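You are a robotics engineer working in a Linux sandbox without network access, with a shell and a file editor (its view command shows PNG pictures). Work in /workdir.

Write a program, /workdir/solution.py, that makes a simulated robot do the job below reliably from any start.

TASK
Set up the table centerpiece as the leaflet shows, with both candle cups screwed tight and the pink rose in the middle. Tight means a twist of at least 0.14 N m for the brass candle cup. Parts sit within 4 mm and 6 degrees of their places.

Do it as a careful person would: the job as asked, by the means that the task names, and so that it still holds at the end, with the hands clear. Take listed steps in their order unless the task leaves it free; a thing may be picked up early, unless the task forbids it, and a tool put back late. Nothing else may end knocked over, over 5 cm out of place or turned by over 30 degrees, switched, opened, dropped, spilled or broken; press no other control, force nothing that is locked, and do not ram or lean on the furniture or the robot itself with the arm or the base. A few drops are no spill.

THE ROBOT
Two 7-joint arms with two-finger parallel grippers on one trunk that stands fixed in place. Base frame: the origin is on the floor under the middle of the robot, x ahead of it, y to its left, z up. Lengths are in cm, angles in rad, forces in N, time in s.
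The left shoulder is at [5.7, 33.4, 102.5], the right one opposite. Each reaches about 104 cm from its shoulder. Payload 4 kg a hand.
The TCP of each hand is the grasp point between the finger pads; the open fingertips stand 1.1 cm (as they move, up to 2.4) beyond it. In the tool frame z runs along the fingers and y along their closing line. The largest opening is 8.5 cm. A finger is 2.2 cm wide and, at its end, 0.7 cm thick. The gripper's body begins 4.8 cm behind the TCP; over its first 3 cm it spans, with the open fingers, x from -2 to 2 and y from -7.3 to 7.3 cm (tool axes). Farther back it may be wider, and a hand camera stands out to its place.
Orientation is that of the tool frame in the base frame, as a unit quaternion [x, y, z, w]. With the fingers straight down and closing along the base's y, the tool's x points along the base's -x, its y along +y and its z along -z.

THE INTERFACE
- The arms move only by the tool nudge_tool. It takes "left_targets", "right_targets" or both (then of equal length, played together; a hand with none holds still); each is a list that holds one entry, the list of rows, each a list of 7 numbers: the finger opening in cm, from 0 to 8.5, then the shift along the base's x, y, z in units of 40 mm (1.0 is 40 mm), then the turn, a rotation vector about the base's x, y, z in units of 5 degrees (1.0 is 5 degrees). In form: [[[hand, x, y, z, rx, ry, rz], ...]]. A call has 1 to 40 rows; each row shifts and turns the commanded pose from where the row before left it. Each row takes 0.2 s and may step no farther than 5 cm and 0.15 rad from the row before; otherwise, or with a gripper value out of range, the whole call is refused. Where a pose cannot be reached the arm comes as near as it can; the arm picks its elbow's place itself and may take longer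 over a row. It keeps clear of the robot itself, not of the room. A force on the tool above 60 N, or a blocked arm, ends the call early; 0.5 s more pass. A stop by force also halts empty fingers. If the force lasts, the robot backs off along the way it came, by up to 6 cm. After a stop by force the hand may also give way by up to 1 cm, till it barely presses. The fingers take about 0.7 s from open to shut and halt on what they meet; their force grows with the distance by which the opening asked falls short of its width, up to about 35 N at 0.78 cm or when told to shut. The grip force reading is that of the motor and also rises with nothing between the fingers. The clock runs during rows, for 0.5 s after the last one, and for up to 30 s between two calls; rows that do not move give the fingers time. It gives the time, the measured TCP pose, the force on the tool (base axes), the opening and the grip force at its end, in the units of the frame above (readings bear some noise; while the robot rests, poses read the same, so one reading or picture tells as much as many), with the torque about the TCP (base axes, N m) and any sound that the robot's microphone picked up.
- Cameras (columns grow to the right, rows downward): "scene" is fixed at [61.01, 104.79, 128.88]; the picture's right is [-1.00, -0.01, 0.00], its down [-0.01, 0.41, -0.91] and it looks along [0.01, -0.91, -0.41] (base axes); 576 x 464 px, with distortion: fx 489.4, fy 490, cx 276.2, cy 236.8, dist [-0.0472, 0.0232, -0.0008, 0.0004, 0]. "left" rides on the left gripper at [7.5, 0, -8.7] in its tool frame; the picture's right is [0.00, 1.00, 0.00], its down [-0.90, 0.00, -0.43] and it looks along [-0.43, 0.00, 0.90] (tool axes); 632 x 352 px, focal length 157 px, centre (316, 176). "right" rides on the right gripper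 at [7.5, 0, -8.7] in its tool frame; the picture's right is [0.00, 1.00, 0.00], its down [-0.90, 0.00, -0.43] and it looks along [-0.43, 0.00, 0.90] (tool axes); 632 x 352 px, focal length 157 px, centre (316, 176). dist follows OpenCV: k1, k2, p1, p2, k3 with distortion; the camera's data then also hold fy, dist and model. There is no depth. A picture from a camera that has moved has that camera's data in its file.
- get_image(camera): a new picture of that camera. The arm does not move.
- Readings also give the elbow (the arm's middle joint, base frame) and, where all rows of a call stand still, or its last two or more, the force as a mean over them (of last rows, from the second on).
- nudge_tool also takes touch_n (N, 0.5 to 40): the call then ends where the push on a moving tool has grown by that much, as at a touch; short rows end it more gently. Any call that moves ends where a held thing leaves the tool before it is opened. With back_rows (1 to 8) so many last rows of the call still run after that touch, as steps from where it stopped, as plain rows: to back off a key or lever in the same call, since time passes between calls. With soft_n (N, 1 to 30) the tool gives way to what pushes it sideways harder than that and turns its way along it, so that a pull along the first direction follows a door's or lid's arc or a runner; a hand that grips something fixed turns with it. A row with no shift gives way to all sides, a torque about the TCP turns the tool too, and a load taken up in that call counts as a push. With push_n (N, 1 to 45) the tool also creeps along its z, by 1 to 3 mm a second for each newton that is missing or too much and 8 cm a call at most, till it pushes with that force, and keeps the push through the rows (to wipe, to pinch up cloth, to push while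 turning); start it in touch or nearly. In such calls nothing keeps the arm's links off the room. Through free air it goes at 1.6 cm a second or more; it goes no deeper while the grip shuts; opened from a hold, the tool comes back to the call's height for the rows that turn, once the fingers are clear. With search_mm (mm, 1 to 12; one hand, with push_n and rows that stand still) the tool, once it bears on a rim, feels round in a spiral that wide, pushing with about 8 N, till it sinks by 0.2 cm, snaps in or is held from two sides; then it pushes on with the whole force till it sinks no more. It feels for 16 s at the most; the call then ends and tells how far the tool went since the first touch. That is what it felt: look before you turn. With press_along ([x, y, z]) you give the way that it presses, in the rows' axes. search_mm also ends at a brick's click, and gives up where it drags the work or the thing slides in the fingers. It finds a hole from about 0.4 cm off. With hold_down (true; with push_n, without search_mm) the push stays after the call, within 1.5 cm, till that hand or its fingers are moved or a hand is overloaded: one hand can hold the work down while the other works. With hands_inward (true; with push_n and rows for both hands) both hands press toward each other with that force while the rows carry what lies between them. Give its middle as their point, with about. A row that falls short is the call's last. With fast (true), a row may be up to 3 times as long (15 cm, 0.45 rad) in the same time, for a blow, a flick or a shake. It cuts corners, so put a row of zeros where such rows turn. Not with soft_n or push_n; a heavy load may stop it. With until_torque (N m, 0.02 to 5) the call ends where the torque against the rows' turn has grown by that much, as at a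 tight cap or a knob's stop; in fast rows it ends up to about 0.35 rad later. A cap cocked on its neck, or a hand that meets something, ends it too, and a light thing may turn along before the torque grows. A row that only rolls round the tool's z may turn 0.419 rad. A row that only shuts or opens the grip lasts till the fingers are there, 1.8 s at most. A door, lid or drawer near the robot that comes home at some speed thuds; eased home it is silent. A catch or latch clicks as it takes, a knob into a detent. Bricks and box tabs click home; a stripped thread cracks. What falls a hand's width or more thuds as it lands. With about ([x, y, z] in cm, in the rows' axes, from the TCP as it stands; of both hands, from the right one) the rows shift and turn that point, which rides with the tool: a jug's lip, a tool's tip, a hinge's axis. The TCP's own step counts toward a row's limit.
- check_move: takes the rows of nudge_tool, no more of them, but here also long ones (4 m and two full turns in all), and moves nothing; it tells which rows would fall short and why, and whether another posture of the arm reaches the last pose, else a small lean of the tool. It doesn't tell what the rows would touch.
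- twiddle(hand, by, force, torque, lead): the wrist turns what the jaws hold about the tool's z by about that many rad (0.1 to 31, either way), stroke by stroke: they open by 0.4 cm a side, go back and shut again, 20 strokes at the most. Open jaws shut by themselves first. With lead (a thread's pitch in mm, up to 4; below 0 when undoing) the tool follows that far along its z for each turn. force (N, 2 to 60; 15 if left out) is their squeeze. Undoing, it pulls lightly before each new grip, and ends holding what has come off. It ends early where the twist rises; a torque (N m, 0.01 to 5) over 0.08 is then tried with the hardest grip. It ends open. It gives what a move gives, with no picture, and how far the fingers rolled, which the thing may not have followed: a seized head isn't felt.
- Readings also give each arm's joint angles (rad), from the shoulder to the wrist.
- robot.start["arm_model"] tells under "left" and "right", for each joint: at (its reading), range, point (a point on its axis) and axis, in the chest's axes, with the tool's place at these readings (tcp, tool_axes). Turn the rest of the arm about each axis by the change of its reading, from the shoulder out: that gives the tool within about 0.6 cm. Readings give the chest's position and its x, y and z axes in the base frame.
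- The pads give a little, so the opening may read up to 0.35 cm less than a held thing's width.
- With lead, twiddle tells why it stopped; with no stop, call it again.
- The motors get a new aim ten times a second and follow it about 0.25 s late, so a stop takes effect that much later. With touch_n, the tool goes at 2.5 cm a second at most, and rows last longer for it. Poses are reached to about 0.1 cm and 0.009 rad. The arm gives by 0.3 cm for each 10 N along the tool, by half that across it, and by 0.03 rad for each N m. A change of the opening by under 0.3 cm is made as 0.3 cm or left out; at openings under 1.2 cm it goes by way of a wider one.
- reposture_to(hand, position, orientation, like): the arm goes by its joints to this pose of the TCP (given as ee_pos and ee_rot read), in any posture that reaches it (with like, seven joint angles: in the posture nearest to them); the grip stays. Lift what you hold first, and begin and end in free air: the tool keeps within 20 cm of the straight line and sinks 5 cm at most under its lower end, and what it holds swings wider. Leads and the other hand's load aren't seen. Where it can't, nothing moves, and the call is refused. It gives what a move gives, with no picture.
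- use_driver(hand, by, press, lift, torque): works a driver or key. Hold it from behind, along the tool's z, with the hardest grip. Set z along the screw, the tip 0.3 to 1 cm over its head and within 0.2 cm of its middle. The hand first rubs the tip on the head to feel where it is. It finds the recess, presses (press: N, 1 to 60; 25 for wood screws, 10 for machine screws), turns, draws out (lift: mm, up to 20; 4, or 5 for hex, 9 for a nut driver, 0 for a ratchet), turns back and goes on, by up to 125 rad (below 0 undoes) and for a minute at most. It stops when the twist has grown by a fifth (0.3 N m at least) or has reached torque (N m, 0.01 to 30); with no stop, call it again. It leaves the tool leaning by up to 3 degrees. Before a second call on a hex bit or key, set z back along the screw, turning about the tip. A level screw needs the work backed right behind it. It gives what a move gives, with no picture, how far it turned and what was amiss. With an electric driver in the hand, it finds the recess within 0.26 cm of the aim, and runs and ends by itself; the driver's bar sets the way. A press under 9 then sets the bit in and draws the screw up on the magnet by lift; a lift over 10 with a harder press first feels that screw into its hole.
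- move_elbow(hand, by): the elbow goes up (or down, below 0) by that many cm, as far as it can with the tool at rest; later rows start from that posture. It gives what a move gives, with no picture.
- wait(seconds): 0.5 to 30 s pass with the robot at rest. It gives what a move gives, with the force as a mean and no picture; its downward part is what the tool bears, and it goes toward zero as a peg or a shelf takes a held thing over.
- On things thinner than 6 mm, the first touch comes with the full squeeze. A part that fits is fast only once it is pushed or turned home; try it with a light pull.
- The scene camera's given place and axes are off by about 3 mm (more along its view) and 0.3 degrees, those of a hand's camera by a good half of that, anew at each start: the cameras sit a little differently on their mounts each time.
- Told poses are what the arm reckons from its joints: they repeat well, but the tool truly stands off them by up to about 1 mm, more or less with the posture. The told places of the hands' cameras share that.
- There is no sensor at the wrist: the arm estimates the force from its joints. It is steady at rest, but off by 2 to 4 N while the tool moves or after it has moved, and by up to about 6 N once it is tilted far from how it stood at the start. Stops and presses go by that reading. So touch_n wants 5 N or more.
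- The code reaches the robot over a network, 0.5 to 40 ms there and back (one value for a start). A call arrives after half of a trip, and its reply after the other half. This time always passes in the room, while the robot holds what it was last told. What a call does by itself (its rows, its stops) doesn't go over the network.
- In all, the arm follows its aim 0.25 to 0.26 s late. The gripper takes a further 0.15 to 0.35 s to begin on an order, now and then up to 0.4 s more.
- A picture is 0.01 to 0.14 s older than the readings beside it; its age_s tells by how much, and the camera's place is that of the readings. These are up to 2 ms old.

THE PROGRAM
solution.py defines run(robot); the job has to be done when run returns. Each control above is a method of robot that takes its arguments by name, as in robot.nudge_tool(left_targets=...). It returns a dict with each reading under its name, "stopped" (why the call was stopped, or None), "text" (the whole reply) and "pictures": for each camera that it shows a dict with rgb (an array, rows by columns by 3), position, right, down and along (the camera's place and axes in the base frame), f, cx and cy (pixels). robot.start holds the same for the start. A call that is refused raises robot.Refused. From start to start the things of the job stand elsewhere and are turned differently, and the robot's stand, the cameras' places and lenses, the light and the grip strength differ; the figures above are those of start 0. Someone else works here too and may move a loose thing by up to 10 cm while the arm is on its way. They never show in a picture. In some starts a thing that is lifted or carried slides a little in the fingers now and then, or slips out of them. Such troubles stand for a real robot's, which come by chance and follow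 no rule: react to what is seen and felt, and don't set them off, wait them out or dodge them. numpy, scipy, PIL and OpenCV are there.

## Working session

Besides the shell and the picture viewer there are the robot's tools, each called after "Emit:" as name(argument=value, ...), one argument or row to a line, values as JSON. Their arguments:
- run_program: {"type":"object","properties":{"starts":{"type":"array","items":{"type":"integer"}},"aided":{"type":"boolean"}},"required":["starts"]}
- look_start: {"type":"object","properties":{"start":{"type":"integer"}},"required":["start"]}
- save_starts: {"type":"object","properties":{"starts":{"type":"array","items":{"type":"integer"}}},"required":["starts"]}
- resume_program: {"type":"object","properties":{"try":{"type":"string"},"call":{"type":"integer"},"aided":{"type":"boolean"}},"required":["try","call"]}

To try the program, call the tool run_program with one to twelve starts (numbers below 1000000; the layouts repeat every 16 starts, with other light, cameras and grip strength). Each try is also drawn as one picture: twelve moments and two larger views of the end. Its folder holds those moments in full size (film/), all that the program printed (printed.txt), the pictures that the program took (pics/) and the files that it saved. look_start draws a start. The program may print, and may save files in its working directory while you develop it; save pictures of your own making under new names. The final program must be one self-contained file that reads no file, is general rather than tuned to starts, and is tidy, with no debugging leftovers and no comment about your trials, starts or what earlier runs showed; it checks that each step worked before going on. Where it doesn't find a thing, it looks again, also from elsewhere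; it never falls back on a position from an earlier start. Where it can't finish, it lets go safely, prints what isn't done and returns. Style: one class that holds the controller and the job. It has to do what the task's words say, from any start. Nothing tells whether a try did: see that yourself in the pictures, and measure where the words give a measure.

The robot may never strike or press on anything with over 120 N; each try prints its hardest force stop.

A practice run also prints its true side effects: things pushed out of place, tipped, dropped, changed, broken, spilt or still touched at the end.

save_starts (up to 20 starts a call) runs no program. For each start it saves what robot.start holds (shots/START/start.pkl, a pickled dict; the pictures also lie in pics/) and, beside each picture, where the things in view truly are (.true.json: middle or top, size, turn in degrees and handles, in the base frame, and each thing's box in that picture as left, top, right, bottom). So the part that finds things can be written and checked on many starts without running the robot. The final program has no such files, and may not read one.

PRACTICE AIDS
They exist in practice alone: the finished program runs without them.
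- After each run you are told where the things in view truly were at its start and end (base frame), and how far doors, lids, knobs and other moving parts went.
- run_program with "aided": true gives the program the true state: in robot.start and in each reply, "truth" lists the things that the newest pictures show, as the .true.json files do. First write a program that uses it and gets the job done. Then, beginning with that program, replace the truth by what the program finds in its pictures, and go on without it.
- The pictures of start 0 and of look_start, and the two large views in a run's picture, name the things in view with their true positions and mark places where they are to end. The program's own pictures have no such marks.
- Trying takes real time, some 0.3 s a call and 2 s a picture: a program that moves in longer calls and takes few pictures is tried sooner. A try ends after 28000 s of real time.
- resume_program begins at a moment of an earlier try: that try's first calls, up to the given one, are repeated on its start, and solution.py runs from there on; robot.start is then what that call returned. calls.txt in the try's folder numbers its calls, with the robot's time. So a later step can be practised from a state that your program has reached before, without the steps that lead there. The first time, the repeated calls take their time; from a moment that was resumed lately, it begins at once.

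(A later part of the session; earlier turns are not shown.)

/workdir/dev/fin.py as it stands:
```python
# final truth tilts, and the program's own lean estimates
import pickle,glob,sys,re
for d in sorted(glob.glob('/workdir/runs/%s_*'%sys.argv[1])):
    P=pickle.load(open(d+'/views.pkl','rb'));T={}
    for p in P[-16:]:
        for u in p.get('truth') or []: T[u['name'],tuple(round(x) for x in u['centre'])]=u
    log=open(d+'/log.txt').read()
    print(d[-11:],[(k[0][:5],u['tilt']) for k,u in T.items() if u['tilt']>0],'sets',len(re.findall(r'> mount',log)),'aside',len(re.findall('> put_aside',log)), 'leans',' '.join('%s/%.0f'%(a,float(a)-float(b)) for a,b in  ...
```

Emit:
run_program(
  starts=[100,101,102,103,104,105,106,107,108,109,110,111],
  aided=true,
)

```text
start 100: the program ran to its end; ended at 1088 s after 678 calls; force stops 0; side effects: none; picture: runs/049_start100/film.png
truly, at the start (base frame, cm): centerpiece base middle [64.3, 26.2, 76.2], turned -135.0 degrees; glass tube vase middle [80.8, 21.1, 78.4], turned -82.0 degrees; white silk rose middle [32.7, 24.6, 75.2], turned 127.0 degrees; glass tube vase middle [53.7, 38.5, 78.4], turned -115.0 degrees; pink silk rose middle [59.9, 6.9, 75.2], turned -99.0 degrees; glass tube vase middle [69.2, 49.9, 78.4], turned -129.0 degrees; white silk rose middle [42.8, 7.0, 83.4], turned -60.0 degrees; red taper candle middle [90.8, 40.2, 82.7], turned -134.0 degrees; red taper candle middle [52.0, -3.7, 82.7], turned -140.0 degrees; brass candle cup middle [96.3, 53.0, 75.8], turned 80.0 degrees; brass candle cup middle [47.6, 26.9, 75.8], turned -161.0 degrees; rose holder middle [45.2, 4.3, 75.8], turned -140.0 degrees
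truly, at the end (base frame, cm): centerpiece base middle [64.3, 26.2, 76.2], turned -135.0 degrees; glass tube vase middle [69.3, 31.2, 79.6], turned -73.0 degrees; white silk rose middle [69.7, 30.8, 84.6], turned 26.0 degrees; glass tube vase middle [64.3, 26.2, 79.6], turned -129.0 degrees; pink silk rose middle [64.9, 26.3, 84.6], turned 124.0 degrees; glass tube vase middle [59.4, 21.2, 79.6], turned -159.0 degrees; white silk rose middle [59.7, 20.8, 84.6], turned -15.0 degrees; red taper candle middle [53.5, 15.2, 86.6], turned 170.0 degrees; red taper candle middle [75.2, 37.2, 86.6], turned -106.0 degrees; brass candle cup middle [75.3, 37.2, 79.5], turned 33.0 degrees; brass candle cup middle [53.4, 15.2, 79.5], turned -165.0 degrees
Setback: the cup does not go into its place.
The centerpiece is set up.
t=1088 calls=678

start 101: the program ran to its end; ended at 931 s after 558 calls; force stops 0; side effects: none; picture: runs/049_start101/film.png
truly, at the start (base frame, cm): centerpiece base middle [62.0, 24.6, 76.2], turned -135.0 degrees; glass tube vase middle [92.2, 41.7, 78.4], turned -106.0 degrees; white silk rose middle [34.2, 19.0, 75.2], turned -77.0 degrees; glass tube vase middle [52.4, 35.6, 78.4], turned 150.0 degrees; pink silk rose middle [54.8, 0.1, 75.2], turned 168.0 degrees; glass tube vase middle [78.6, 23.0, 78.4], turned 62.0 degrees; white silk rose middle [37.4, 5.6, 83.4], turned -45.0 degrees; red taper candle middle [90.0, 32.3, 82.7], turned -136.0 degrees; red taper candle middle [49.0, -2.5, 82.7], turned -125.0 degrees; brass candle cup middle [69.7, 13.5, 75.8], turned -66.0 degrees; brass candle cup middle [45.3, 28.3, 75.8], turned -114.0 degrees; rose holder middle [40.4, 3.6, 75.8], turned -125.0 degrees
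truly, at the end (base frame, cm): centerpiece base middle [62.0, 24.6, 76.2], turned -134.0 degrees; glass tube vase middle [66.8, 29.5, 79.6], turned -158.0 degrees; white silk rose middle [67.0, 30.0, 84.6], turned 162.0 degrees; glass tube vase middle [61.9, 24.6, 79.6], turned 123.0 degrees; pink silk rose middle [62.2, 24.1, 84.6], turned 17.0 degrees; glass tube vase middle [57.1, 19.5, 79.6], turned 59.0 degrees; white silk rose middle [57.2, 19.0, 84.6], turned -11.0 degrees; red taper candle middle [51.1, 13.5, 86.6], turned 113.0 degrees; red taper candle middle [72.9, 35.7, 86.6], turned -164.0 degrees; brass candle cup middle [72.8, 35.6, 79.5], turned -32.0 degrees; brass candle cup middle [51.1, 13.5, 79.5], turned -117.0 degrees
The centerpiece is set up.
t=931 calls=558

start 102: the program ran to its end; ended at 876 s after 546 calls; force stops 0; side effects: none; picture: runs/049_start102/film.png
truly, at the start (base frame, cm): centerpiece base middle [68.4, 9.8, 76.2], turned -136.0 degrees; glass tube vase middle [91.4, 11.4, 78.4], turned 20.0 degrees; white silk rose middle [36.1, 3.0, 75.1], turned 78.0 degrees; glass tube vase middle [70.4, 32.3, 78.4], turned -152.0 degrees; pink silk rose middle [67.6, -25.4, 75.2], turned 45.0 degrees; glass tube vase middle [60.2, 29.2, 78.4], turned -133.0 degrees; white silk rose middle [68.2, -3.7, 75.2], turned -39.0 degrees; red taper candle middle [91.4, 21.4, 82.7], turned -142.0 degrees; red taper candle middle [56.7, -18.8, 82.7], turned -134.0 degrees; brass candle cup middle [50.9, 12.9, 75.8], turned 121.0 degrees; brass candle cup middle [48.0, 4.5, 75.8], turned 14.0 degrees; rose holder middle [49.1, -11.5, 75.8], turned -134.0 degrees
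truly, at the end (base frame, cm): centerpiece base middle [68.3, 9.8, 76.2], turned -136.0 degrees; glass tube vase middle [73.3, 14.6, 79.6], turned 17.0 degrees; white silk rose middle [73.8, 14.6, 84.6], turned 83.0 degrees; glass tube vase middle [63.3, 4.9, 79.6], turned -179.0 degrees; pink silk rose middle [68.8, 9.5, 84.6], turned 37.0 degrees; glass tube vase middle [68.3, 9.7, 79.6], turned -150.0 degrees; white silk rose middle [63.8, 4.7, 84.6], turned 90.0 degrees; red taper candle middle [57.3, -1.0, 86.6], turned -158.0 degrees; red taper candle middle [79.5, 20.6, 86.6], turned -90.0 degrees; brass candle cup middle [79.4, 20.6, 79.5], turned 177.0 degrees; brass candle cup middle [57.2, -1.0, 79.5], turned 22.0 degrees; rose holder middle [49.1, -11.5, 75.8], turned -134.0 degrees
The centerpiece is set up.
t=876 calls=546

start 103: the program ran to its end; ended at 901 s after 543 calls; force stops 0; side effects: none; picture: runs/049_start103/film.png
truly, at the start (base frame, cm): centerpiece base middle [56.5, 23.8, 76.2], turned -119.0 degrees; glass tube vase middle [74.5, 19.1, 78.4], turned 128.0 degrees; white silk rose middle [28.7, 11.9, 83.4], turned -127.0 degrees; glass tube vase middle [77.9, 23.2, 78.4], turned 95.0 degrees; pink silk rose middle [65.3, 9.6, 75.2], turned -63.0 degrees; glass tube vase middle [91.6, 27.4, 78.4], turned 14.0 degrees; white silk rose middle [54.9, -9.3, 75.2], turned 23.0 degrees; red taper candle middle [84.9, 34.1, 82.7], turned -162.0 degrees; red taper candle middle [45.5, -0.8, 82.7], turned -127.0 degrees; brass candle cup middle [46.8, 33.7, 75.8], turned -51.0 degrees; brass candle cup middle [36.0, 25.8, 75.8], turned 49.0 degrees; rose holder middle [37.1, 5.6, 75.8], turned -127.0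 degrees
truly, at the end (base frame, cm): centerpiece base middle [56.4, 23.8, 76.2], turned -120.0 degrees; glass tube vase middle [53.0, 17.7, 79.6], turned 117.0 degrees; white silk rose middle [60.1, 29.4, 84.6], turned 125.0 degrees; glass tube vase middle [59.9, 29.9, 79.6], turned 72.0 degrees; pink silk rose middle [56.8, 23.5, 84.6], turned 27.0 degrees; glass tube vase middle [56.4, 23.9, 79.6], turned -45.0 degrees; white silk rose middle [53.1, 17.2, 84.6], turned 15.0 degrees; red taper candle middle [48.7, 10.4, 86.6], turned 102.0 degrees; red taper candle middle [64.0, 37.3, 86.6], turned -67.0 degrees; brass candle cup middle [64.1, 37.3, 79.5], turned -38.0 degrees; brass candle cup middle [48.7, 10.3, 79.5], turned 84.0 degrees
The centerpiece is set up.
t=901 calls=543

start 104: the program ran to its end; ended at 896 s after 554 calls; force stops 0; side effects: none; picture: runs/049_start104/film.png
truly, at the start (base frame, cm): centerpiece base middle [63.0, 3.1, 76.2], turned -136.0 degrees; glass tube vase middle [82.2, 2.5, 78.4], turned -30.0 degrees; white silk rose middle [37.6, -6.5, 83.4], turned -142.0 degrees; glass tube vase middle [79.6, 7.9, 78.4], turned -167.0 degrees; pink silk rose middle [62.3, -14.4, 75.2], turned -51.0 degrees; glass tube vase middle [70.1, 21.1, 78.4], turned 161.0 degrees; white silk rose middle [41.9, -12.0, 83.4], turned -62.0 degrees; red taper candle middle [97.8, 17.6, 82.7], turned -123.0 degrees; red taper candle middle [50.7, -23.0, 82.7], turned -142.0 degrees; brass candle cup middle [43.1, 6.8, 75.8], turned 39.0 degrees; brass candle cup middle [62.4, 16.5, 75.8], turned -134.0 degrees; rose holder middle [44.2, -14.8, 75.8], turned -142.0 degrees
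truly, at the end (base frame, cm): centerpiece base middle [63.0, 3.0, 76.2], turned -136.0 degrees; glass tube vase middle [68.0, 7.9, 79.6], turned -9.0 degrees; white silk rose middle [68.4, 7.5, 84.6], turned -85.0 degrees; glass tube vase middle [63.0, 3.0, 79.6], turned -172.0 degrees; pink silk rose middle [63.5, 3.0, 84.6], turned 84.0 degrees; glass tube vase middle [57.9, -1.9, 79.6], turned 133.0 degrees; white silk rose middle [58.3, -2.3, 84.6], turned -19.0 degrees; red taper candle middle [51.9, -7.8, 86.6], turned 172.0 degrees; red taper candle middle [74.1, 13.9, 86.6], turned -62.0 degrees; brass candle cup middle [51.8, -7.7, 79.5], turned 45.0 degrees; brass candle cup middle [74.1, 13.8, 79.5], turned -90.0 degrees; rose holder middle [44.2, -14.8, 75.8], turned -142.0 degrees
The centerpiece is set up.
t=896 calls=554

start 105: the program ran to its end; ended at 1013 s after 622 calls; force stops 0; side effects: none; picture: runs/049_start105/film.png
truly, at the start (base frame, cm): centerpiece base middle [71.4, 12.0, 76.2], turned -135.0 degrees; glass tube vase middle [65.3, 35.3, 78.4], turned 118.0 degrees; white silk rose middle [42.0, 0.0, 83.4], turned -132.0 degrees; glass tube vase middle [59.7, 23.5, 78.4], turned 79.0 degrees; pink silk rose middle [70.2, -3.1, 75.2], turned -21.0 degrees; glass tube vase middle [69.7, 37.0, 78.4], turned -55.0 degrees; white silk rose middle [63.1, -5.7, 77.1], turned 22.0 degrees; red taper candle middle [107.5, 20.2, 82.7], turned -125.0 degrees; red taper candle middle [57.7, -14.1, 82.7], turned -132.0 degrees; brass candle cup middle [71.0, 25.1, 75.8], turned 69.0 degrees; brass candle cup middle [52.3, 10.7, 75.8], turned 49.0 degrees; rose holder middle [49.9, -7.1, 75.8], turned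 -132.0 degrees
truly, at the end (base frame, cm): centerpiece base middle [71.4, 12.0, 76.2], turned -135.0 degrees; glass tube vase middle [71.4, 12.0, 79.6], turned 102.0 degrees; white silk rose middle [76.9, 16.8, 84.6], turned -15.0 degrees; glass tube vase middle [66.4, 7.0, 79.6], turned 64.0 degrees; pink silk rose middle [71.9, 12.0, 84.6], turned 115.0 degrees; glass tube vase middle [76.4, 16.9, 79.6], turned -82.0 degrees; white silk rose middle [67.0, 6.9, 84.6], turned -108.0 degrees; red taper candle middle [82.4, 22.9, 86.6], turned -128.0 degrees; red taper candle middle [60.4, 1.0, 86.6], turned -123.0 degrees; brass candle cup middle [60.4, 1.1, 79.5], turned 63.0 degrees; brass candle cup middle [82.4, 22.9, 79.5], turned 131.0 degrees; rose holder middle [49.9, -7.1, 75.8], turned -132.0 degrees
The centerpiece is set up.
t=1014 calls=622

start 106: the program ran to its end; ended at 1006 s after 624 calls; force stops 0; side effects: none; picture: runs/049_start106/film.png
truly, at the start (base frame, cm): centerpiece base middle [64.3, 12.0, 76.2], turned -135.0 degrees; glass tube vase middle [74.3, 49.4, 78.4], turned 178.0 degrees; white silk rose middle [29.5, 1.0, 74.8], turned 137.0 degrees; glass tube vase middle [83.7, 12.4, 78.4], turned -154.0 degrees; pink silk rose middle [60.9, -8.5, 75.2], turned -5.0 degrees; glass tube vase middle [96.9, 31.0, 78.4], turned 165.0 degrees; white silk rose middle [47.6, -1.2, 82.8], turned 103.0 degrees; red taper candle middle [90.5, 24.7, 82.7], turned -135.0 degrees; red taper candle middle [51.6, -14.1, 82.7], turned -135.0 degrees; brass candle cup middle [64.4, 39.5, 75.8], turned 135.0 degrees; brass candle cup middle [40.1, 12.9, 75.8], turned -159.0 degrees; rose holder middle [44.2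, -6.7, 75.8], turned -135.0 degrees
truly, at the end (base frame, cm): centerpiece base middle [64.4, 12.0, 76.2], turned -135.0 degrees; glass tube vase middle [59.5, 7.0, 79.6], turned 140.0 degrees; white silk rose middle [69.0, 16.5, 84.6], turned 89.0 degrees; glass tube vase middle [64.4, 12.0, 79.6], turned -158.0 degrees; pink silk rose middle [64.7, 11.5, 84.6], turned 60.0 degrees; glass tube vase middle [69.3, 17.0, 79.6], turned 173.0 degrees; white silk rose middle [59.7, 6.5, 84.6], turned 99.0 degrees; red taper candle middle [53.5, 1.0, 86.6], turned 174.0 degrees; red taper candle middle [75.3, 23.0, 86.6], turned -90.0 degrees; brass candle cup middle [53.5, 1.0, 79.5], turned 48.0 degrees; brass candle cup middle [75.4, 23.0, 79.5], turned 102.0 degrees; rose holder middle [44.2, -6.7, 75.8], turned -135.0 degrees
The centerpiece is set up.
t=1006 calls=624

start 107: the program ran to its end; ended at 1031 s after 602 calls; force stops 0; side effects: none; picture: runs/049_start107/film.png
truly, at the start (base frame, cm): centerpiece base middle [65.6, 7.4, 76.2], turned -135.0 degrees; glass tube vase middle [72.4, 29.8, 78.4], turned -71.0 degrees; white silk rose middle [28.7, 8.5, 75.2], turned 133.0 degrees; glass tube vase middle [60.2, 32.9, 78.4], turned -22.0 degrees; pink silk rose middle [70.2, -1.3, 75.2], turned -54.0 degrees; glass tube vase middle [53.4, 29.3, 78.4], turned 117.0 degrees; white silk rose middle [42.8, -4.8, 83.4], turned -54.0 degrees; red taper candle middle [90.2, 21.9, 82.7], turned -135.0 degrees; red taper candle middle [52.7, -14.6, 82.7], turned -135.0 degrees; brass candle cup middle [94.2, 37.9, 75.8], turned -66.0 degrees; brass candle cup middle [46.9, 10.0, 75.8], turned 62.0 degrees; rose holder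 middle [45.2, -7.2, 75.8], turned -135.0 degrees
truly, at the end (base frame, cm): centerpiece base middle [65.6, 7.5, 76.2], turned -136.0 degrees; glass tube vase middle [65.5, 7.5, 79.6], turned -99.0 degrees; white silk rose middle [61.1, 2.3, 84.6], turned 52.0 degrees; glass tube vase middle [60.6, 2.6, 79.6], turned -50.0 degrees; pink silk rose middle [66.1, 7.5, 84.6], turned 96.0 degrees; glass tube vase middle [70.5, 12.4, 79.6], turned 102.0 degrees; white silk rose middle [70.9, 12.0, 84.6], turned -10.0 degrees; red taper candle middle [54.4, -3.4, 86.6], turned -174.0 degrees; red taper candle middle [76.7, 18.3, 86.6], turned -42.0 degrees; brass candle cup middle [76.6, 18.3, 79.5], turned -34.0 degrees; brass candle cup middle [54.5, -3.4, 79.5], turned 59.0 degrees; rose holder middle [45.2, -7.2, 75.8], turned -135.0 degrees
The centerpiece is set up.
t=1031 calls=601

start 108: the program ran to its end; ended at 928 s after 588 calls; force stops 0; side effects: none; picture: runs/049_start108/film.png
truly, at the start (base frame, cm): centerpiece base middle [64.3, 4.9, 76.2], turned -135.0 degrees; glass tube vase middle [86.1, 7.6, 78.4], turned -30.0 degrees; white silk rose middle [36.6, -6.3, 83.4], turned -135.0 degrees; glass tube vase middle [62.6, 22.8, 78.4], turned -35.0 degrees; pink silk rose middle [45.8, -26.5, 74.6], turned 78.0 degrees; glass tube vase middle [70.2, -1.2, 78.4], turned -152.0 degrees; white silk rose middle [41.6, -11.3, 83.4], turned -55.0 degrees; red taper candle middle [90.5, 17.7, 82.7], turned -135.0 degrees; red taper candle middle [51.6, -21.2, 82.7], turned -135.0 degrees; brass candle cup middle [47.4, 17.2, 75.8], turned -98.0 degrees; brass candle cup middle [43.6, 7.7, 75.8], turned 33.0 degrees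; rose holder middle [44.2, -13.8, 75.8], turned -135.0 degrees
truly, at the end (base frame, cm): centerpiece base middle [64.4, 4.9, 76.2], turned -135.0 degrees; glass tube vase middle [69.3, 9.9, 79.6], turned -33.0 degrees; white silk rose middle [59.8, -0.3, 84.6], turned -78.0 degrees; glass tube vase middle [64.3, 5.0, 79.6], turned -56.0 degrees; pink silk rose middle [64.8, 4.8, 84.6], turned 90.0 degrees; glass tube vase middle [59.5, 0.0, 79.6], turned -144.0 degrees; white silk rose middle [69.6, 9.5, 84.6], turned 17.0 degrees; red taper candle middle [53.4, -6.0, 86.6], turned -174.0 degrees; red taper candle middle [75.3, 16.0, 86.6], turned -66.0 degrees; brass candle cup middle [53.4, -6.0, 79.5], turned -88.0 degrees; brass candle cup middle [75.3, 15.9, 79.5], turned 54.0 degrees; rose holder middle [44.2, -13.8, 75.8], turned -135.0 degrees
The centerpiece is set up.
t=928 calls=587

start 109: the program ran to its end; ended at 919 s after 550 calls; force stops 0; side effects: none; picture: runs/049_start109/film.png
truly, at the start (base frame, cm): centerpiece base middle [66.2, 10.1, 76.2], turned -132.0 degrees; glass tube vase middle [97.4, 23.2, 78.4], turned 130.0 degrees; white silk rose middle [32.4, 1.8, 75.1], turned 149.0 degrees; glass tube vase middle [73.9, 32.2, 78.4], turned -10.0 degrees; pink silk rose middle [52.6, -21.7, 74.9], turned 102.0 degrees; glass tube vase middle [74.5, 1.7, 78.4], turned -136.0 degrees; white silk rose middle [43.5, -3.8, 83.4], turned -55.0 degrees; red taper candle middle [91.5, 31.6, 82.7], turned -127.0 degrees; red taper candle middle [53.6, -13.6, 82.7], turned -134.0 degrees; brass candle cup middle [58.9, 22.0, 75.8], turned 3.0 degrees; brass candle cup middle [45.4, 15.7, 75.8], turned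 -70.0 degrees; rose holder middle [46.1, -6.3, 75.8], turned -134.0 degrees
truly, at the end (base frame, cm): centerpiece base middle [66.2, 10.1, 76.2], turned -132.0 degrees; glass tube vase middle [70.8, 15.3, 79.6], turned 118.0 degrees; white silk rose middle [71.4, 15.4, 84.6], turned 69.0 degrees; glass tube vase middle [61.5, 4.9, 79.6], turned -34.0 degrees; pink silk rose middle [66.1, 10.6, 84.6], turned 154.0 degrees; glass tube vase middle [66.2, 10.1, 79.6], turned -136.0 degrees; white silk rose middle [62.1, 4.9, 84.6], turned -175.0 degrees; red taper candle middle [55.8, -1.4, 86.6], turned 172.0 degrees; red taper candle middle [76.5, 21.6, 86.6], turned -62.0 degrees; brass candle cup middle [76.5, 21.6, 79.5], turned 63.0 degrees; brass candle cup middle [55.8, -1.4, 79.5], turned -70.0 degrees; rose holder middle [46.1, -6.3, 75.8], turned -135.0 degrees
The centerpiece is set up.
t=919 calls=550

start 110: the program ran to its end; ended at 918 s after 570 calls; force stops 0; side effects: none; picture: runs/049_start110/film.png
truly, at the start (base frame, cm): centerpiece base middle [67.9, 8.5, 76.2], turned -135.0 degrees; glass tube vase middle [68.7, 31.3, 78.4], turned 37.0 degrees; white silk rose middle [39.0, 6.1, 75.2], turned -80.0 degrees; glass tube vase middle [86.6, 23.4, 78.4], turned 87.0 degrees; pink silk rose middle [60.8, -9.9, 75.2], turned 64.0 degrees; glass tube vase middle [85.9, 7.4, 78.4], turned -155.0 degrees; white silk rose middle [46.2, -9.4, 83.4], turned -60.0 degrees; red taper candle middle [97.2, 17.6, 82.7], turned -143.0 degrees; red taper candle middle [55.3, -20.1, 82.7], turned -140.0 degrees; brass candle cup middle [72.9, 41.8, 75.8], turned -137.0 degrees; brass candle cup middle [55.0, 17.7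, 75.8], turned 25.0 degrees; rose holder middle [48.5, -12.1, 75.8], turned -140.0 degrees
truly, at the end (base frame, cm): centerpiece base middle [67.8, 8.5, 76.2], turned -135.0 degrees; glass tube vase middle [62.9, 3.6, 79.6], turned 10.0 degrees; white silk rose middle [63.2, 3.1, 84.6], turned 42.0 degrees; glass tube vase middle [67.9, 8.5, 79.6], turned 73.0 degrees; pink silk rose middle [68.2, 8.1, 84.6], turned 23.0 degrees; glass tube vase middle [72.8, 13.4, 79.6], turned -157.0 degrees; white silk rose middle [73.2, 13.0, 84.6], turned -1.0 degrees; red taper candle middle [56.9, -2.4, 86.6], turned 178.0 degrees; red taper candle middle [78.8, 19.4, 86.6], turned -58.0 degrees; brass candle cup middle [56.9, -2.5, 79.5], turned 160.0 degrees; brass candle cup middle [78.8, 19.4, 79.5], turned 71.0 degrees; rose holder middle [48.5, -12.1, 75.8], turned -140.0 degrees
The centerpiece is set up.
t=918 calls=570

start 111: the program ran to its end; ended at 2154 s after 1527 calls; force stops 0; side effects: none; picture: runs/049_start111/film.png
truly, at the start (base frame, cm): centerpiece base middle [67.9, 8.5, 76.2], turned -135.0 degrees; glass tube vase middle [84.1, 43.0, 78.4], turned 122.0 degrees; white silk rose middle [32.6, -8.4, 74.0], turned -177.0 degrees; glass tube vase middle [79.8, 10.3, 78.4], turned -11.0 degrees; pink silk rose middle [50.1, -12.8, 83.4], turned -95.0 degrees; glass tube vase middle [59.8, 22.5, 78.4], turned -153.0 degrees; white silk rose middle [45.1, -7.8, 83.4], turned -55.0 degrees; red taper candle middle [94.0, 21.2, 82.7], turned -135.0 degrees; red taper candle middle [55.2, -17.7, 82.7], turned -135.0 degrees; brass candle cup middle [63.7, 16.1, 75.8], turned 129.0 degrees; brass candle cup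 middle [40.0, 9.0, 75.8], turned -85.0 degrees; rose holder middle [47.7, -10.3, 75.8], turned -135.0 degrees
truly, at the end (base frame, cm): centerpiece base middle [68.0, 8.5, 76.2], turned -134.0 degrees; glass tube vase middle [67.9, 8.5, 79.6], turned 83.0 degrees; white silk rose middle [73.4, 13.5, 84.6], turned 119.0 degrees; glass tube vase middle [72.9, 13.4, 79.6], turned -15.0 degrees; pink silk rose middle [68.5, 8.4, 84.6], turned -12.0 degrees; glass tube vase middle [63.1, 3.4, 79.6], turned -12.0 degrees; white silk rose middle [60.2, 21.1, 75.2], turned 121.0 degrees; red taper candle middle [57.1, -2.7, 86.6], turned -126.0 degrees; red taper candle middle [78.8, 19.6, 86.6], turned -161.0 degrees; brass candle cup middle [78.8, 19.5, 79.5], turned -173.0 degrees; brass candle cup middle [57.2, -2.6, 79.5], turned -53.0 degrees; rose holder middle [47.7, -10.3, 75.8], turned -135.0 degrees
Setback: the cup does not go into its place.
Setback: the tube slipped out of the fingers.
Setback: the rose does not go into its place.
Setback: the rose does not go into its place.
Setback: the rose does not go into its place.
Setback: the rose does not go into its place.
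Setback: the rose does not go into its place.
Setback: the rose does not go into its place.
Not done, counted from the middle of the base: the rose at -7.0 cm.
t=2154 calls=1527
```

```bash
cd /workdir && python dev/cupyaw.py 049 | cut -c1-150; python dev/fin.py 049; grep -n " ! \|< choose\|< survey\|tube@.*t[0-9][0-9]" runs/049_start111/log.txt | sed 's/  */ /g' | cut -c1-190 | head -50
```

```text
49_start100  +87 turns3.27 -0.16/r2 -0.39/r2 -0.17/r- ||   +0 turns3.07 -0.13/r2 -0.14/r2 0.13/r-
49_start101   +0 turns3.04 0.21/r2 0.19/r2 0.35/r- ||   +1 turns3.03 -0.03/r2 0.02/r2 0.45/r-
49_start102   +0 turns3.05 0.06/r2 0.14/r2 0.25/r- ||   +0 turns3.15 -0.03/r2 0.06/r2 0.3/r-
49_start103   +2 turns3.03 -0.01/r2 -0.05/r2 0.28/r- ||   -1 turns3.13 -0.11/r2 -0.38/r2 0.06/r-
49_start104   +0 turns3.08 0.06/r2 0.18/r2 0.21/r- ||   +1 turns3.03 -0.07/r2 -0.1/r2 0.1/r-
49_start105   +0 turns3.05 0.03/r2 0.04/r2 0.54/r- ||   +1 turns3.02 -0.12/r2 -0.16/r2 0.2/r-
49_start106   +0 turns3.06 -0.04/r2 0.06/r2 0.16/r- ||   +0 turns3.06 0.15/r2 -0.05/r2 0.42/r-
49_start107   +0 turns4.54 0.05/r- 0.01/r4 0.39/r- ||   -1 turns3.69 -0.05/r2 0.05/r2 0.21/r-
49_start108   -1 turns3.06 -0.22/r2 -0.27/r2 0.28/r- ||   +0 turns3.02 0.13/r2 0.11/r2 0.64/r-
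49_start109   +0 turns3.03 0.05/r2 0.06/r2 0.28/r- ||   +0 turns3.06 -0.17/r2 -0.04/r2 0.3/r-
49_start110   -1 turns3.05 -0.19/r2 -0.11/r2 0.23/r- ||   +0 turns3.08 0.06/r2 0.11/r2 0.33/r-
49_start111   +0 turns3.07 0.03/r2 -0.06/r2 0.42/r- ||   +0 turns3.03 0.14/r2 0.13/r2 0.29/r-
49_start100 [('white', 3), ('pink ', 4), ('white', 3)] sets 11 aside 0 leans 3.5/4 2.3/3 2.6/3 3.7/3 3.4/3 4.0/4
49_start101 [('white', 4), ('pink ', 3), ('white', 3)] sets 10 aside 0 leans 3.6/4 2.6/3 3.0/3 2.3/3 2.7/3 4.8/4
49_start102 [('white', 3), ('pink ', 4), ('white', 3)] sets 10 aside 0 leans 2.8/3 2.8/3 3.5/4 3.9/4 2.9/3 3.4/3
49_start103 [('white', 3), ('pink ', 4), ('white', 4)] sets 11 aside 0 leans 6.3/5 3.1/4 4.1/4 3.0/3 3.0/3 4.3/4 3.7/4
49_start104 [('white', 3), ('pink ', 3), ('white', 3)] sets 10 aside 0 leans 2.6/3 2.8/3 2.1/3 2.6/3 3.1/3 2.4/3
49_start105 [('white', 4), ('pink ', 3), ('white', 4)] sets 10 aside 1 leans 3.8/4 3.2/3 3.8/4 3.7/4 3.1/3 3.8/4
49_start106 [('white', 5), ('pink ', 4), ('white', 4)] sets 11 aside 0 leans 6.4/7 3.1/4 3.6/4 4.5/5 4.4/5 4.2/4 4.0/4
49_start107 [('white', 4), ('pink ', 3), ('white', 3)] sets 10 aside 0 leans 2.7/3 2.7/3 4.0/4 3.9/4 3.1/3 2.3/3
49_start108 [('white', 4), ('pink ', 2), ('white', 3)] sets 10 aside 0 leans 2.5/2 2.6/3 3.3/4 3.7/4 3.1/3 2.2/2
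49_start109 [('white', 4), ('pink ', 1), ('white', 4)] sets 10 aside 0 leans 3.6/4 2.2/1 3.6/4 3.4/4 1.4/1 3.7/4
49_start110 [('white', 4), ('pink ', 3), ('white', 4)] sets 10 aside 0 leans 3.2/4 3.2/4 2.0/3 2.7/3 3.2/4 3.7/4
49_start111 [('white', 5), ('pink ', 4), ('glass', 180), ('white', 1), ('white', 1), ('white', 1)] sets 16 aside 3 leans 4.4/5 4.4/5 4.6/5 4.6/5 3.7/1 3.4/4 4.3/5 3.6/4 4.5/5 3.6/4 4.4/5 3.5/4 4.8/5
37: 62.8 #48 < survey True
53: 62.8 #48 < choose left cup@[63.9 15.97 75.87] t0.0 ERR[ 0.2 -0.13 0.07] 0.0 sup0.91 -> 15.5 h2.9 t15 c1.5 arc60 cpu5.0
164: 249.6 #138 < choose right cup@[40.08 8.88 75.86] t0.0 ERR[ 0.08 -0.12 0.06] 0.0 sup0.89 -> -15.5 h2.6 t0 c0.4 arc180 cpu3.9
290: 380.7 #235 ! mount RuntimeError('the cup does not go into its place') 
332: 451.6 #286 < survey True
417: 603.2 #342 < choose left tube@[79.88 10.25 78.41] t0.1 ERR[ 0.08 -0.05 0.01] 0.1 sup0.71 -> 7.0 h6.7 t30 c0.1 arc0 cpu4.0
457: 646.2 #370 < gauge False tube@[72.98 13.38 88.43] t0.3 ERR[ 0.18 -0.12 0.13] -0.7 sup0.63 h6.7 t30 | base@[68.12 8.36 76.25] t0.0 ERR[ 0.12 -0.14 0.05] -0.4 sup0.66 cpu0.6
464: 649.8 #375 < gauge False tube@[73.12 13.36 83.3 ] t0.3 ERR[ 0.22 -0.04 0.2 ] -1.7 sup0.60 h6.6 t30 | base@[68.12 8.36 76.25] t0.0 ERR[ 0.12 -0.14 0.05] -0.4 sup0.65 cpu0.4
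477: 660.5 #383 < choose left tube@[84.3 42.95 78.39] t0.1 ERR[ 0.2 -0.05 -0.01] 0.1 sup0.79 -> 0.0 h6.7 t30 c0.1 arc0 cpu3.5
506: 688.6 #400 < gauge False tube@[68.05 8.47 88.27] t0.2 ERR[ 0.25 -0.13 -0.23] 0.2 sup0.67 h7.0 t30 | base@[68.16 8.38 76.25] t0.0 ERR[ 0.16 -0.12 0.05] -0.3 sup0.78 cpu0.5
513: 692.1 #405 < gauge False tube@[68.19 8.45 83.54] t0.4 ERR[ 0.19 -0.15 -0.06] -0.6 sup0.75 h6.7 t30 | base@[68.16 8.38 76.25] t0.0 ERR[ 0.16 -0.12 0.05] -0.3 sup0.77 cpu0.5
526: 702.9 #413 < choose left tube@[59.92 22.43 78.4 ] t0.0 ERR[ 0.12 -0.07 0. ] 0.0 sup0.84 -> -7.0 h6.6 t15 c-0.2 arc0 cpu2.1
544: 719.5 #425 ! pick RuntimeError('the tube slipped out of the fingers') 
584: 773.0 #468 < survey True
589: tube@[63.91 14.18 75.05] t90.4 ERR[ 0.11 -0.12 -0.05] 0.4 sup0.84 sc0.86
600: 773.0 #468 < choose left tube@[63.91 14.18 75.05] t90.4 ERR[ 0.11 -0.12 -0.05] 0.4 sup0.84 -> -7.0 h7.5 t45 c6.6 arc0 cpu0.3
612: 799.5 #477 < sight tube@[63.94 14.3 75.06] t90.4 ERR[ 0.14 0. -0.04] 0.4 sup0.89 cpu0.2
617: 801.0 #480 < sight tube@[63.97 14.38 75.06] t90.4 ERR[ 0.17 0.08 -0.04] 0.4 sup0.89 cpu0.1
634: 819.0 #490 < gauge False tube@[63.18 3.28 88.46] t0.1 ERR[-0.02 -0.12 0.06] -177.9 sup0.83 h7.6 t45 | base@[68.12 8.36 76.25] t0.0 ERR[ 0.12 -0.14 0.05] -0.3 sup0.59 cpu0.4
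641: 822.5 #495 < gauge True tube@[63.41 3.23 83.37] t2.6 ERR[ 0.11 -0.27 0.17] -176.4 sup0.79 h7.5 t42 | base@[68.12 8.36 76.25] t0.0 ERR[ 0.12 -0.14 0.05] -0.3 sup0.60 cpu0.5
647: 823.7 #499 < gauge False tube@[63.25 3.39 82.97] t0.2 ERR[ 0.15 -0.21 -0.13] -176.8 sup0.84 h7.8 t42 | base@[68.12 8.36 76.25] t0.0 ERR[ 0.12 -0.14 0.05] -0.3 sup0.60 cpu0.4
656: 829.7 #506 < gauge False tube@[63.26 3.35 83.31] t0.1 ERR[ 0.16 -0.25 0.01] -176.9 sup0.87 h7.7 t42 | base@[68.12 8.36 76.26] t0.0 ERR[ 0.12 -0.14 0.06] -0.3 sup0.59 cpu0.4
665: 835.5 #513 < gauge False tube@[63.4 3.28 83.02] t0.3 ERR[ 0.1 -0.32 -0.08] -176.7 sup0.81 h7.8 t42 | base@[68.12 8.36 76.26] t0.0 ERR[ 0.12 -0.14 0.06] -0.3 sup0.59 cpu0.4
674: 841.4 #520 < gauge False tube@[62.94 3.35 83.49] t0.2 ERR[ 0.14 -0.25 0.19] -176.8 sup0.83 h7.4 t42 | base@[68.12 8.36 76.25] t0.0 ERR[ 0.12 -0.14 0.05] -0.3 sup0.60 cpu0.4
683: 847.1 #527 < gauge False tube@[63.24 3.48 83.08] t0.3 ERR[ 0.14 -0.22 0.18] -176.7 sup0.85 h7.5 t42 | base@[68.12 8.36 76.26] t0.0 ERR[ 0.12 -0.14 0.06] -0.3 sup0.59 cpu0.4
692: 852.5 #534 < gauge False tube@[63.03 3.18 83.17] t0.4 ERR[ 0.23 -0.32 0.17] -176.6 sup0.81 h7.5 t42 | base@[68.12 8.36 76.26] t0.0 ERR[ 0.12 -0.14 0.06] -0.3 sup0.57 cpu0.4
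701: 857.9 #541 < gauge True tube@[63. 3.6 82.82] t2.4 ERR[ 0.1 -0.2 -0.08] -173.6 sup0.83 h7.7 t45 | base@[68.12 8.36 76.26] t0.0 ERR[ 0.12 -0.14 0.06] -0.3 sup0.57 cpu0.4
707: 859.0 #545 < gauge False tube@[63.15 3.59 83.52] t0.2 ERR[ 0.15 -0.21 0.12] -177.8 sup0.83 h7.5 t45 | base@[68.12 8.36 76.26] t0.0 ERR[ 0.12 -0.14 0.06] -0.3 sup0.58 cpu0.4
716: 864.4 #552 < gauge False tube@[63.33 3.19 83.31] t0.1 ERR[ 0.13 -0.21 0.31] -177.9 sup0.80 h7.4 t45 | base@[68.12 8.36 76.26] t0.0 ERR[ 0.12 -0.14 0.06] -0.3 sup0.59 cpu0.5
729: 875.0 #560 < choose right candle@[ 55.24 -17.74 82.7 ] t0.1 ERR[ 0.04 -0.04 -0. ] 0.1 sup0.96 -> 15.5 h9.4 t45 c2.3 arc0 cpu1.6
779: 917.2 #591 < choose left candle@[94.18 21.16 82.71] t0.0 ERR[ 0.18 -0.04 0.01] 0.0 sup0.98 -> -15.5 h9.4 t45 c0.9 arc0 cpu0.5
834: 968.0 #627 < choose right rose@[32.78 -8.36 74.04] t74.7 ERR[0.18 0.04 0.04] -0.3 sup0.73 -> 7.0 h12.1 t84 c4.2 arc0 cpu7.4
901:1037.0 #673 < choose left rose@[45.24 -7.83 83.49] t1.1 ERR[ 0.14 -0.03 0.09] 0.1 sup0.82 -> -7.0 h12.0 t84 c1.4 arc0 cpu4.9
1020:1138.8 #763 ! mount RuntimeError('the rose does not go into its place') 
1070:1207.7 #814 < survey True
1175:1283.7 #882 ! mount RuntimeError('the rose does not go into its place') 
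1225:1353.3 #933 < survey True
1293:1441.8 #985 < survey True
1309:1441.8 #985 < choose left rose@[ 50.25 -12.95 83.48] t1.4 ERR[ 0.15 -0.15 0.08] 0.4 sup0.91 -> 0.0 h12.0 t84 c4.2 arc0 cpu7.1
1374:1522.5 #1029 < choose right rose@[45.52 9.9 75.18] t83.8 ERR[ 0.22 -0.1 -0.02] -0.2 sup0.86 -> -7.0 h12.0 t84 c1.2 arc0 cpu2.9
1491:1619.7 #1117 ! mount RuntimeError('the rose does not go into its place') 
1538:1685.8 #1165 < survey True
1638:1754.5 #1228 ! mount RuntimeError('the rose does not go into its place') 
1685:1820.0 #1276 < survey True
1749:1901.2 #1324 < survey True
1765:1901.2 #1324 < choose left rose@[53.02 11.99 75.22] t84.1 ERR[ 0.22 -0.01 0.02] 0.1 sup0.88 -> -7.0 h12.0 t84 c4.1 arc0 cpu2.5
1873:1993.7 #1403 ! mount RuntimeError('the rose does not go into its place') 
1920:2057.7 #1451 < survey True
2025:2131.6 #1519 ! mount RuntimeError('the rose does not go into its place') 
```

```bash
cd /workdir && cat dev/lib.py | head -70; sed -n 545,640p runs/049_start111/log.txt | grep "pic\|<" | cut -c1-100 | tr '\n' ';' | sed 's/  */ /g'
```

```text
import pickle,time,glob,sys,os
import numpy as np
np.set_printoptions(precision=2,suppress=True,linewidth=170)
SRC=''.join(open(f).read() for f in sorted(glob.glob('/workdir/src/*.py')))
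open('/tmp/sol_%d.py'%os.getpid(),'w').write(SRC)
exec(compile(SRC,'/tmp/sol_%d.py'%os.getpid(),'exec'))
def robot_balls(st): return np.concatenate([arm_balls(h,np.array(st[h+'_joint angles']),hand_balls(st[h+'_width'])) for h in HANDS])
def load(s):
    d=pickle.load(open(f'/workdir/data/s{s}.pkl','rb'))
    return [make_view(v['cam'],v,robot_balls(v['state']),np.eye(4)) for v in d['views']],d['truth']
def u8(c): return (np.clip(c*185,0,255)[...,::-1]).astype(np.uint8).copy()
def sheet(ims,cols,out='/workdir/v/a.png'):
    H=max(i.shape[0] for i in ims);W=max(i.shape[1] for i in ims)
    ims=[cv2.copyMakeBorder(i,0,H-i.shape[0],0,W-i.shape[1],0) for i in ims]
    while len(ims)%cols: ims.append(0*ims[0])
    cv2.imwrite(out,np.vstack([np.hstack(ims[i:i+cols]) for i in range(0,len(ims),cols)]))
def run_dir(n): return glob.glob('/workdir/runs/%s*'%n)[0]
def run_pics(n): return {p['n']:p for p in pickle.load(open(run_dir(n)+'/views.pkl','rb'))}
def run_snap(n,k=None):
    fs=sorted(glob.glob(run_dir(n)+'/snap*.pkl'))
    if k is not None: fs=[f for f in fs if int(f[-8:-4])<=k]
    return pickle.load(open(fs[-1],'rb'))
def pview(p,corr=None): return make_view(p['cam'],p,robot_balls(p['state']),np.eye(4) if corr is None else corr[p['cam']])
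def overlay(v,things,centre,half=12,size=400,solids=(),reach=3):
    c=project(v,np.array([centre]))[0];d=local(v.pose,np.array([centre]))[0,2];r=half*v.lens[0,0]/d;k=size/(2*r)
    M=np.array([[k,0,size/2-k*c[0]],[0,k,size/2-k*c[1]]]);im=cv2.warpAffine(u8(v.colour),M,(size,size),flags=cv2.INTER_CUBIC)
    P=lambda q:tuple(np.round((M@np.r_[q,1])*8).astype(int))
    for t in things:
        for col,pts,n in contour(v,t):
            for q in project(v,pts): cv2.circle(im,P(q),4,(255,128,0),-1,cv2.LINE_AA,3)
        e=edges(v,t,list(solids),reach)
        for row,q in zip(e,project(v,e[:,:3])):
            cv2.circle(im,P(q),8,(0,255,0),-1,cv2.LINE_AA,3)
            if row[6]>.2: cv2.circle(im,P(q+row[3:5]*row[5]),8,(0,0,255),-1,cv2.LINE_AA,3)
    return im
class Fake:
    Refused=KeyError
    def __init__(s,st): s.start=st
def revive(r,k):
    S=run_snap(r,k);c=Centerpiece(Fake(S['state']))
    c.furnishings,c.loose,c.mounted,c.held,c.corrections,c.opening=[S[x] for x in('F','loose','mounted','held','corr','opening')];c.table=S.get('table',c.table)
    c.surveys=1;c.calibrated=True;c.n=S['n'];return c
 726.2 #429 pic 112 right; 729.5 #432 pic 113 right; 732.9 #435 pic 114 right; 736.9 #438 pic 115 right; 741.0 #441 pic 116 right; 746.5 #445 pic 117 left; 750.2 #448 pic 118 left; 753.4 #451 pic 119 left; 756.9 #454 pic 120 left; 760.5 #457 pic 121 left; 763.8 #460 pic 122 left; 766.9 #463 pic 123 left; 769.9 #466 pic 124 left; 773.0 #468 pic 125 scene; 773.0 #468 < sits True tube@[68.1 8.36 79.44] t2.3 ERR[ 0.2 -0.14 -0.16] 2.3 sup0.67 cpu0.6; 773.0 #468 < sits True tube@[73.05 13.38 79.46] t0.8 ERR[ 0.15 -0.02 -0.14] 0.8 sup0.67 cpu0.4; 773.0 #468 < sits True cup@[57.28 -2.73 79.52] t0.5 ERR[ 0.08 -0.13 0.02] 0.5 sup0.73 cpu0.7; 773.0 #468 < sits True cup@[78.99 19.49 79.52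] t0.9 ERR[ 0.19 -0.01 0.02] 0.9 sup0.73 cpu0.6; 773.0 #468 < survey True; 773.0 #468 < choose left tube@[63.91 14.18 75.05] t90.4 ERR[ 0.11 -0.12 -0.05] 0.4 sup0.84 -> -7.0; 773.0 #468 > pick ; 799.5 #476 pic 126 left; 799.5 #477 pic 127 scene; 799.5 #477 < sight tube@[63.94 14.3 75.06] t90.4 ERR[ 0.14 0. -0.04] 0.4 sup0.89 cpu0.2; 801.0 #479 pic 128 left; 801.0 #480 pic 129 scene; 801.0 #480 < sight tube@[63.97 14.38 75.06] t90.4 ERR[ 0.17 0.08 -0.04] 0.4 sup0.89 cpu0.1; 808.9 #485 < route_for_held -7.0 c0.3 arc0 cpu0.0; 819.0 #487 < watch True cpu0.1; 819.0 #488 pic 130 left; 819.0 #489 pic 131 scene; 819.0 #490 pic 132 right; 819.0 #490 < gauge False tube@[63.18 3.28 88.46] t0.1 ERR[-0.02 -0.12 0.06] -177.9 sup0.83 h7.6; 822.5 #493 pic 133 left; 822.5 #494 pic 134 scene; 822.5 #495 pic 135 right;
```

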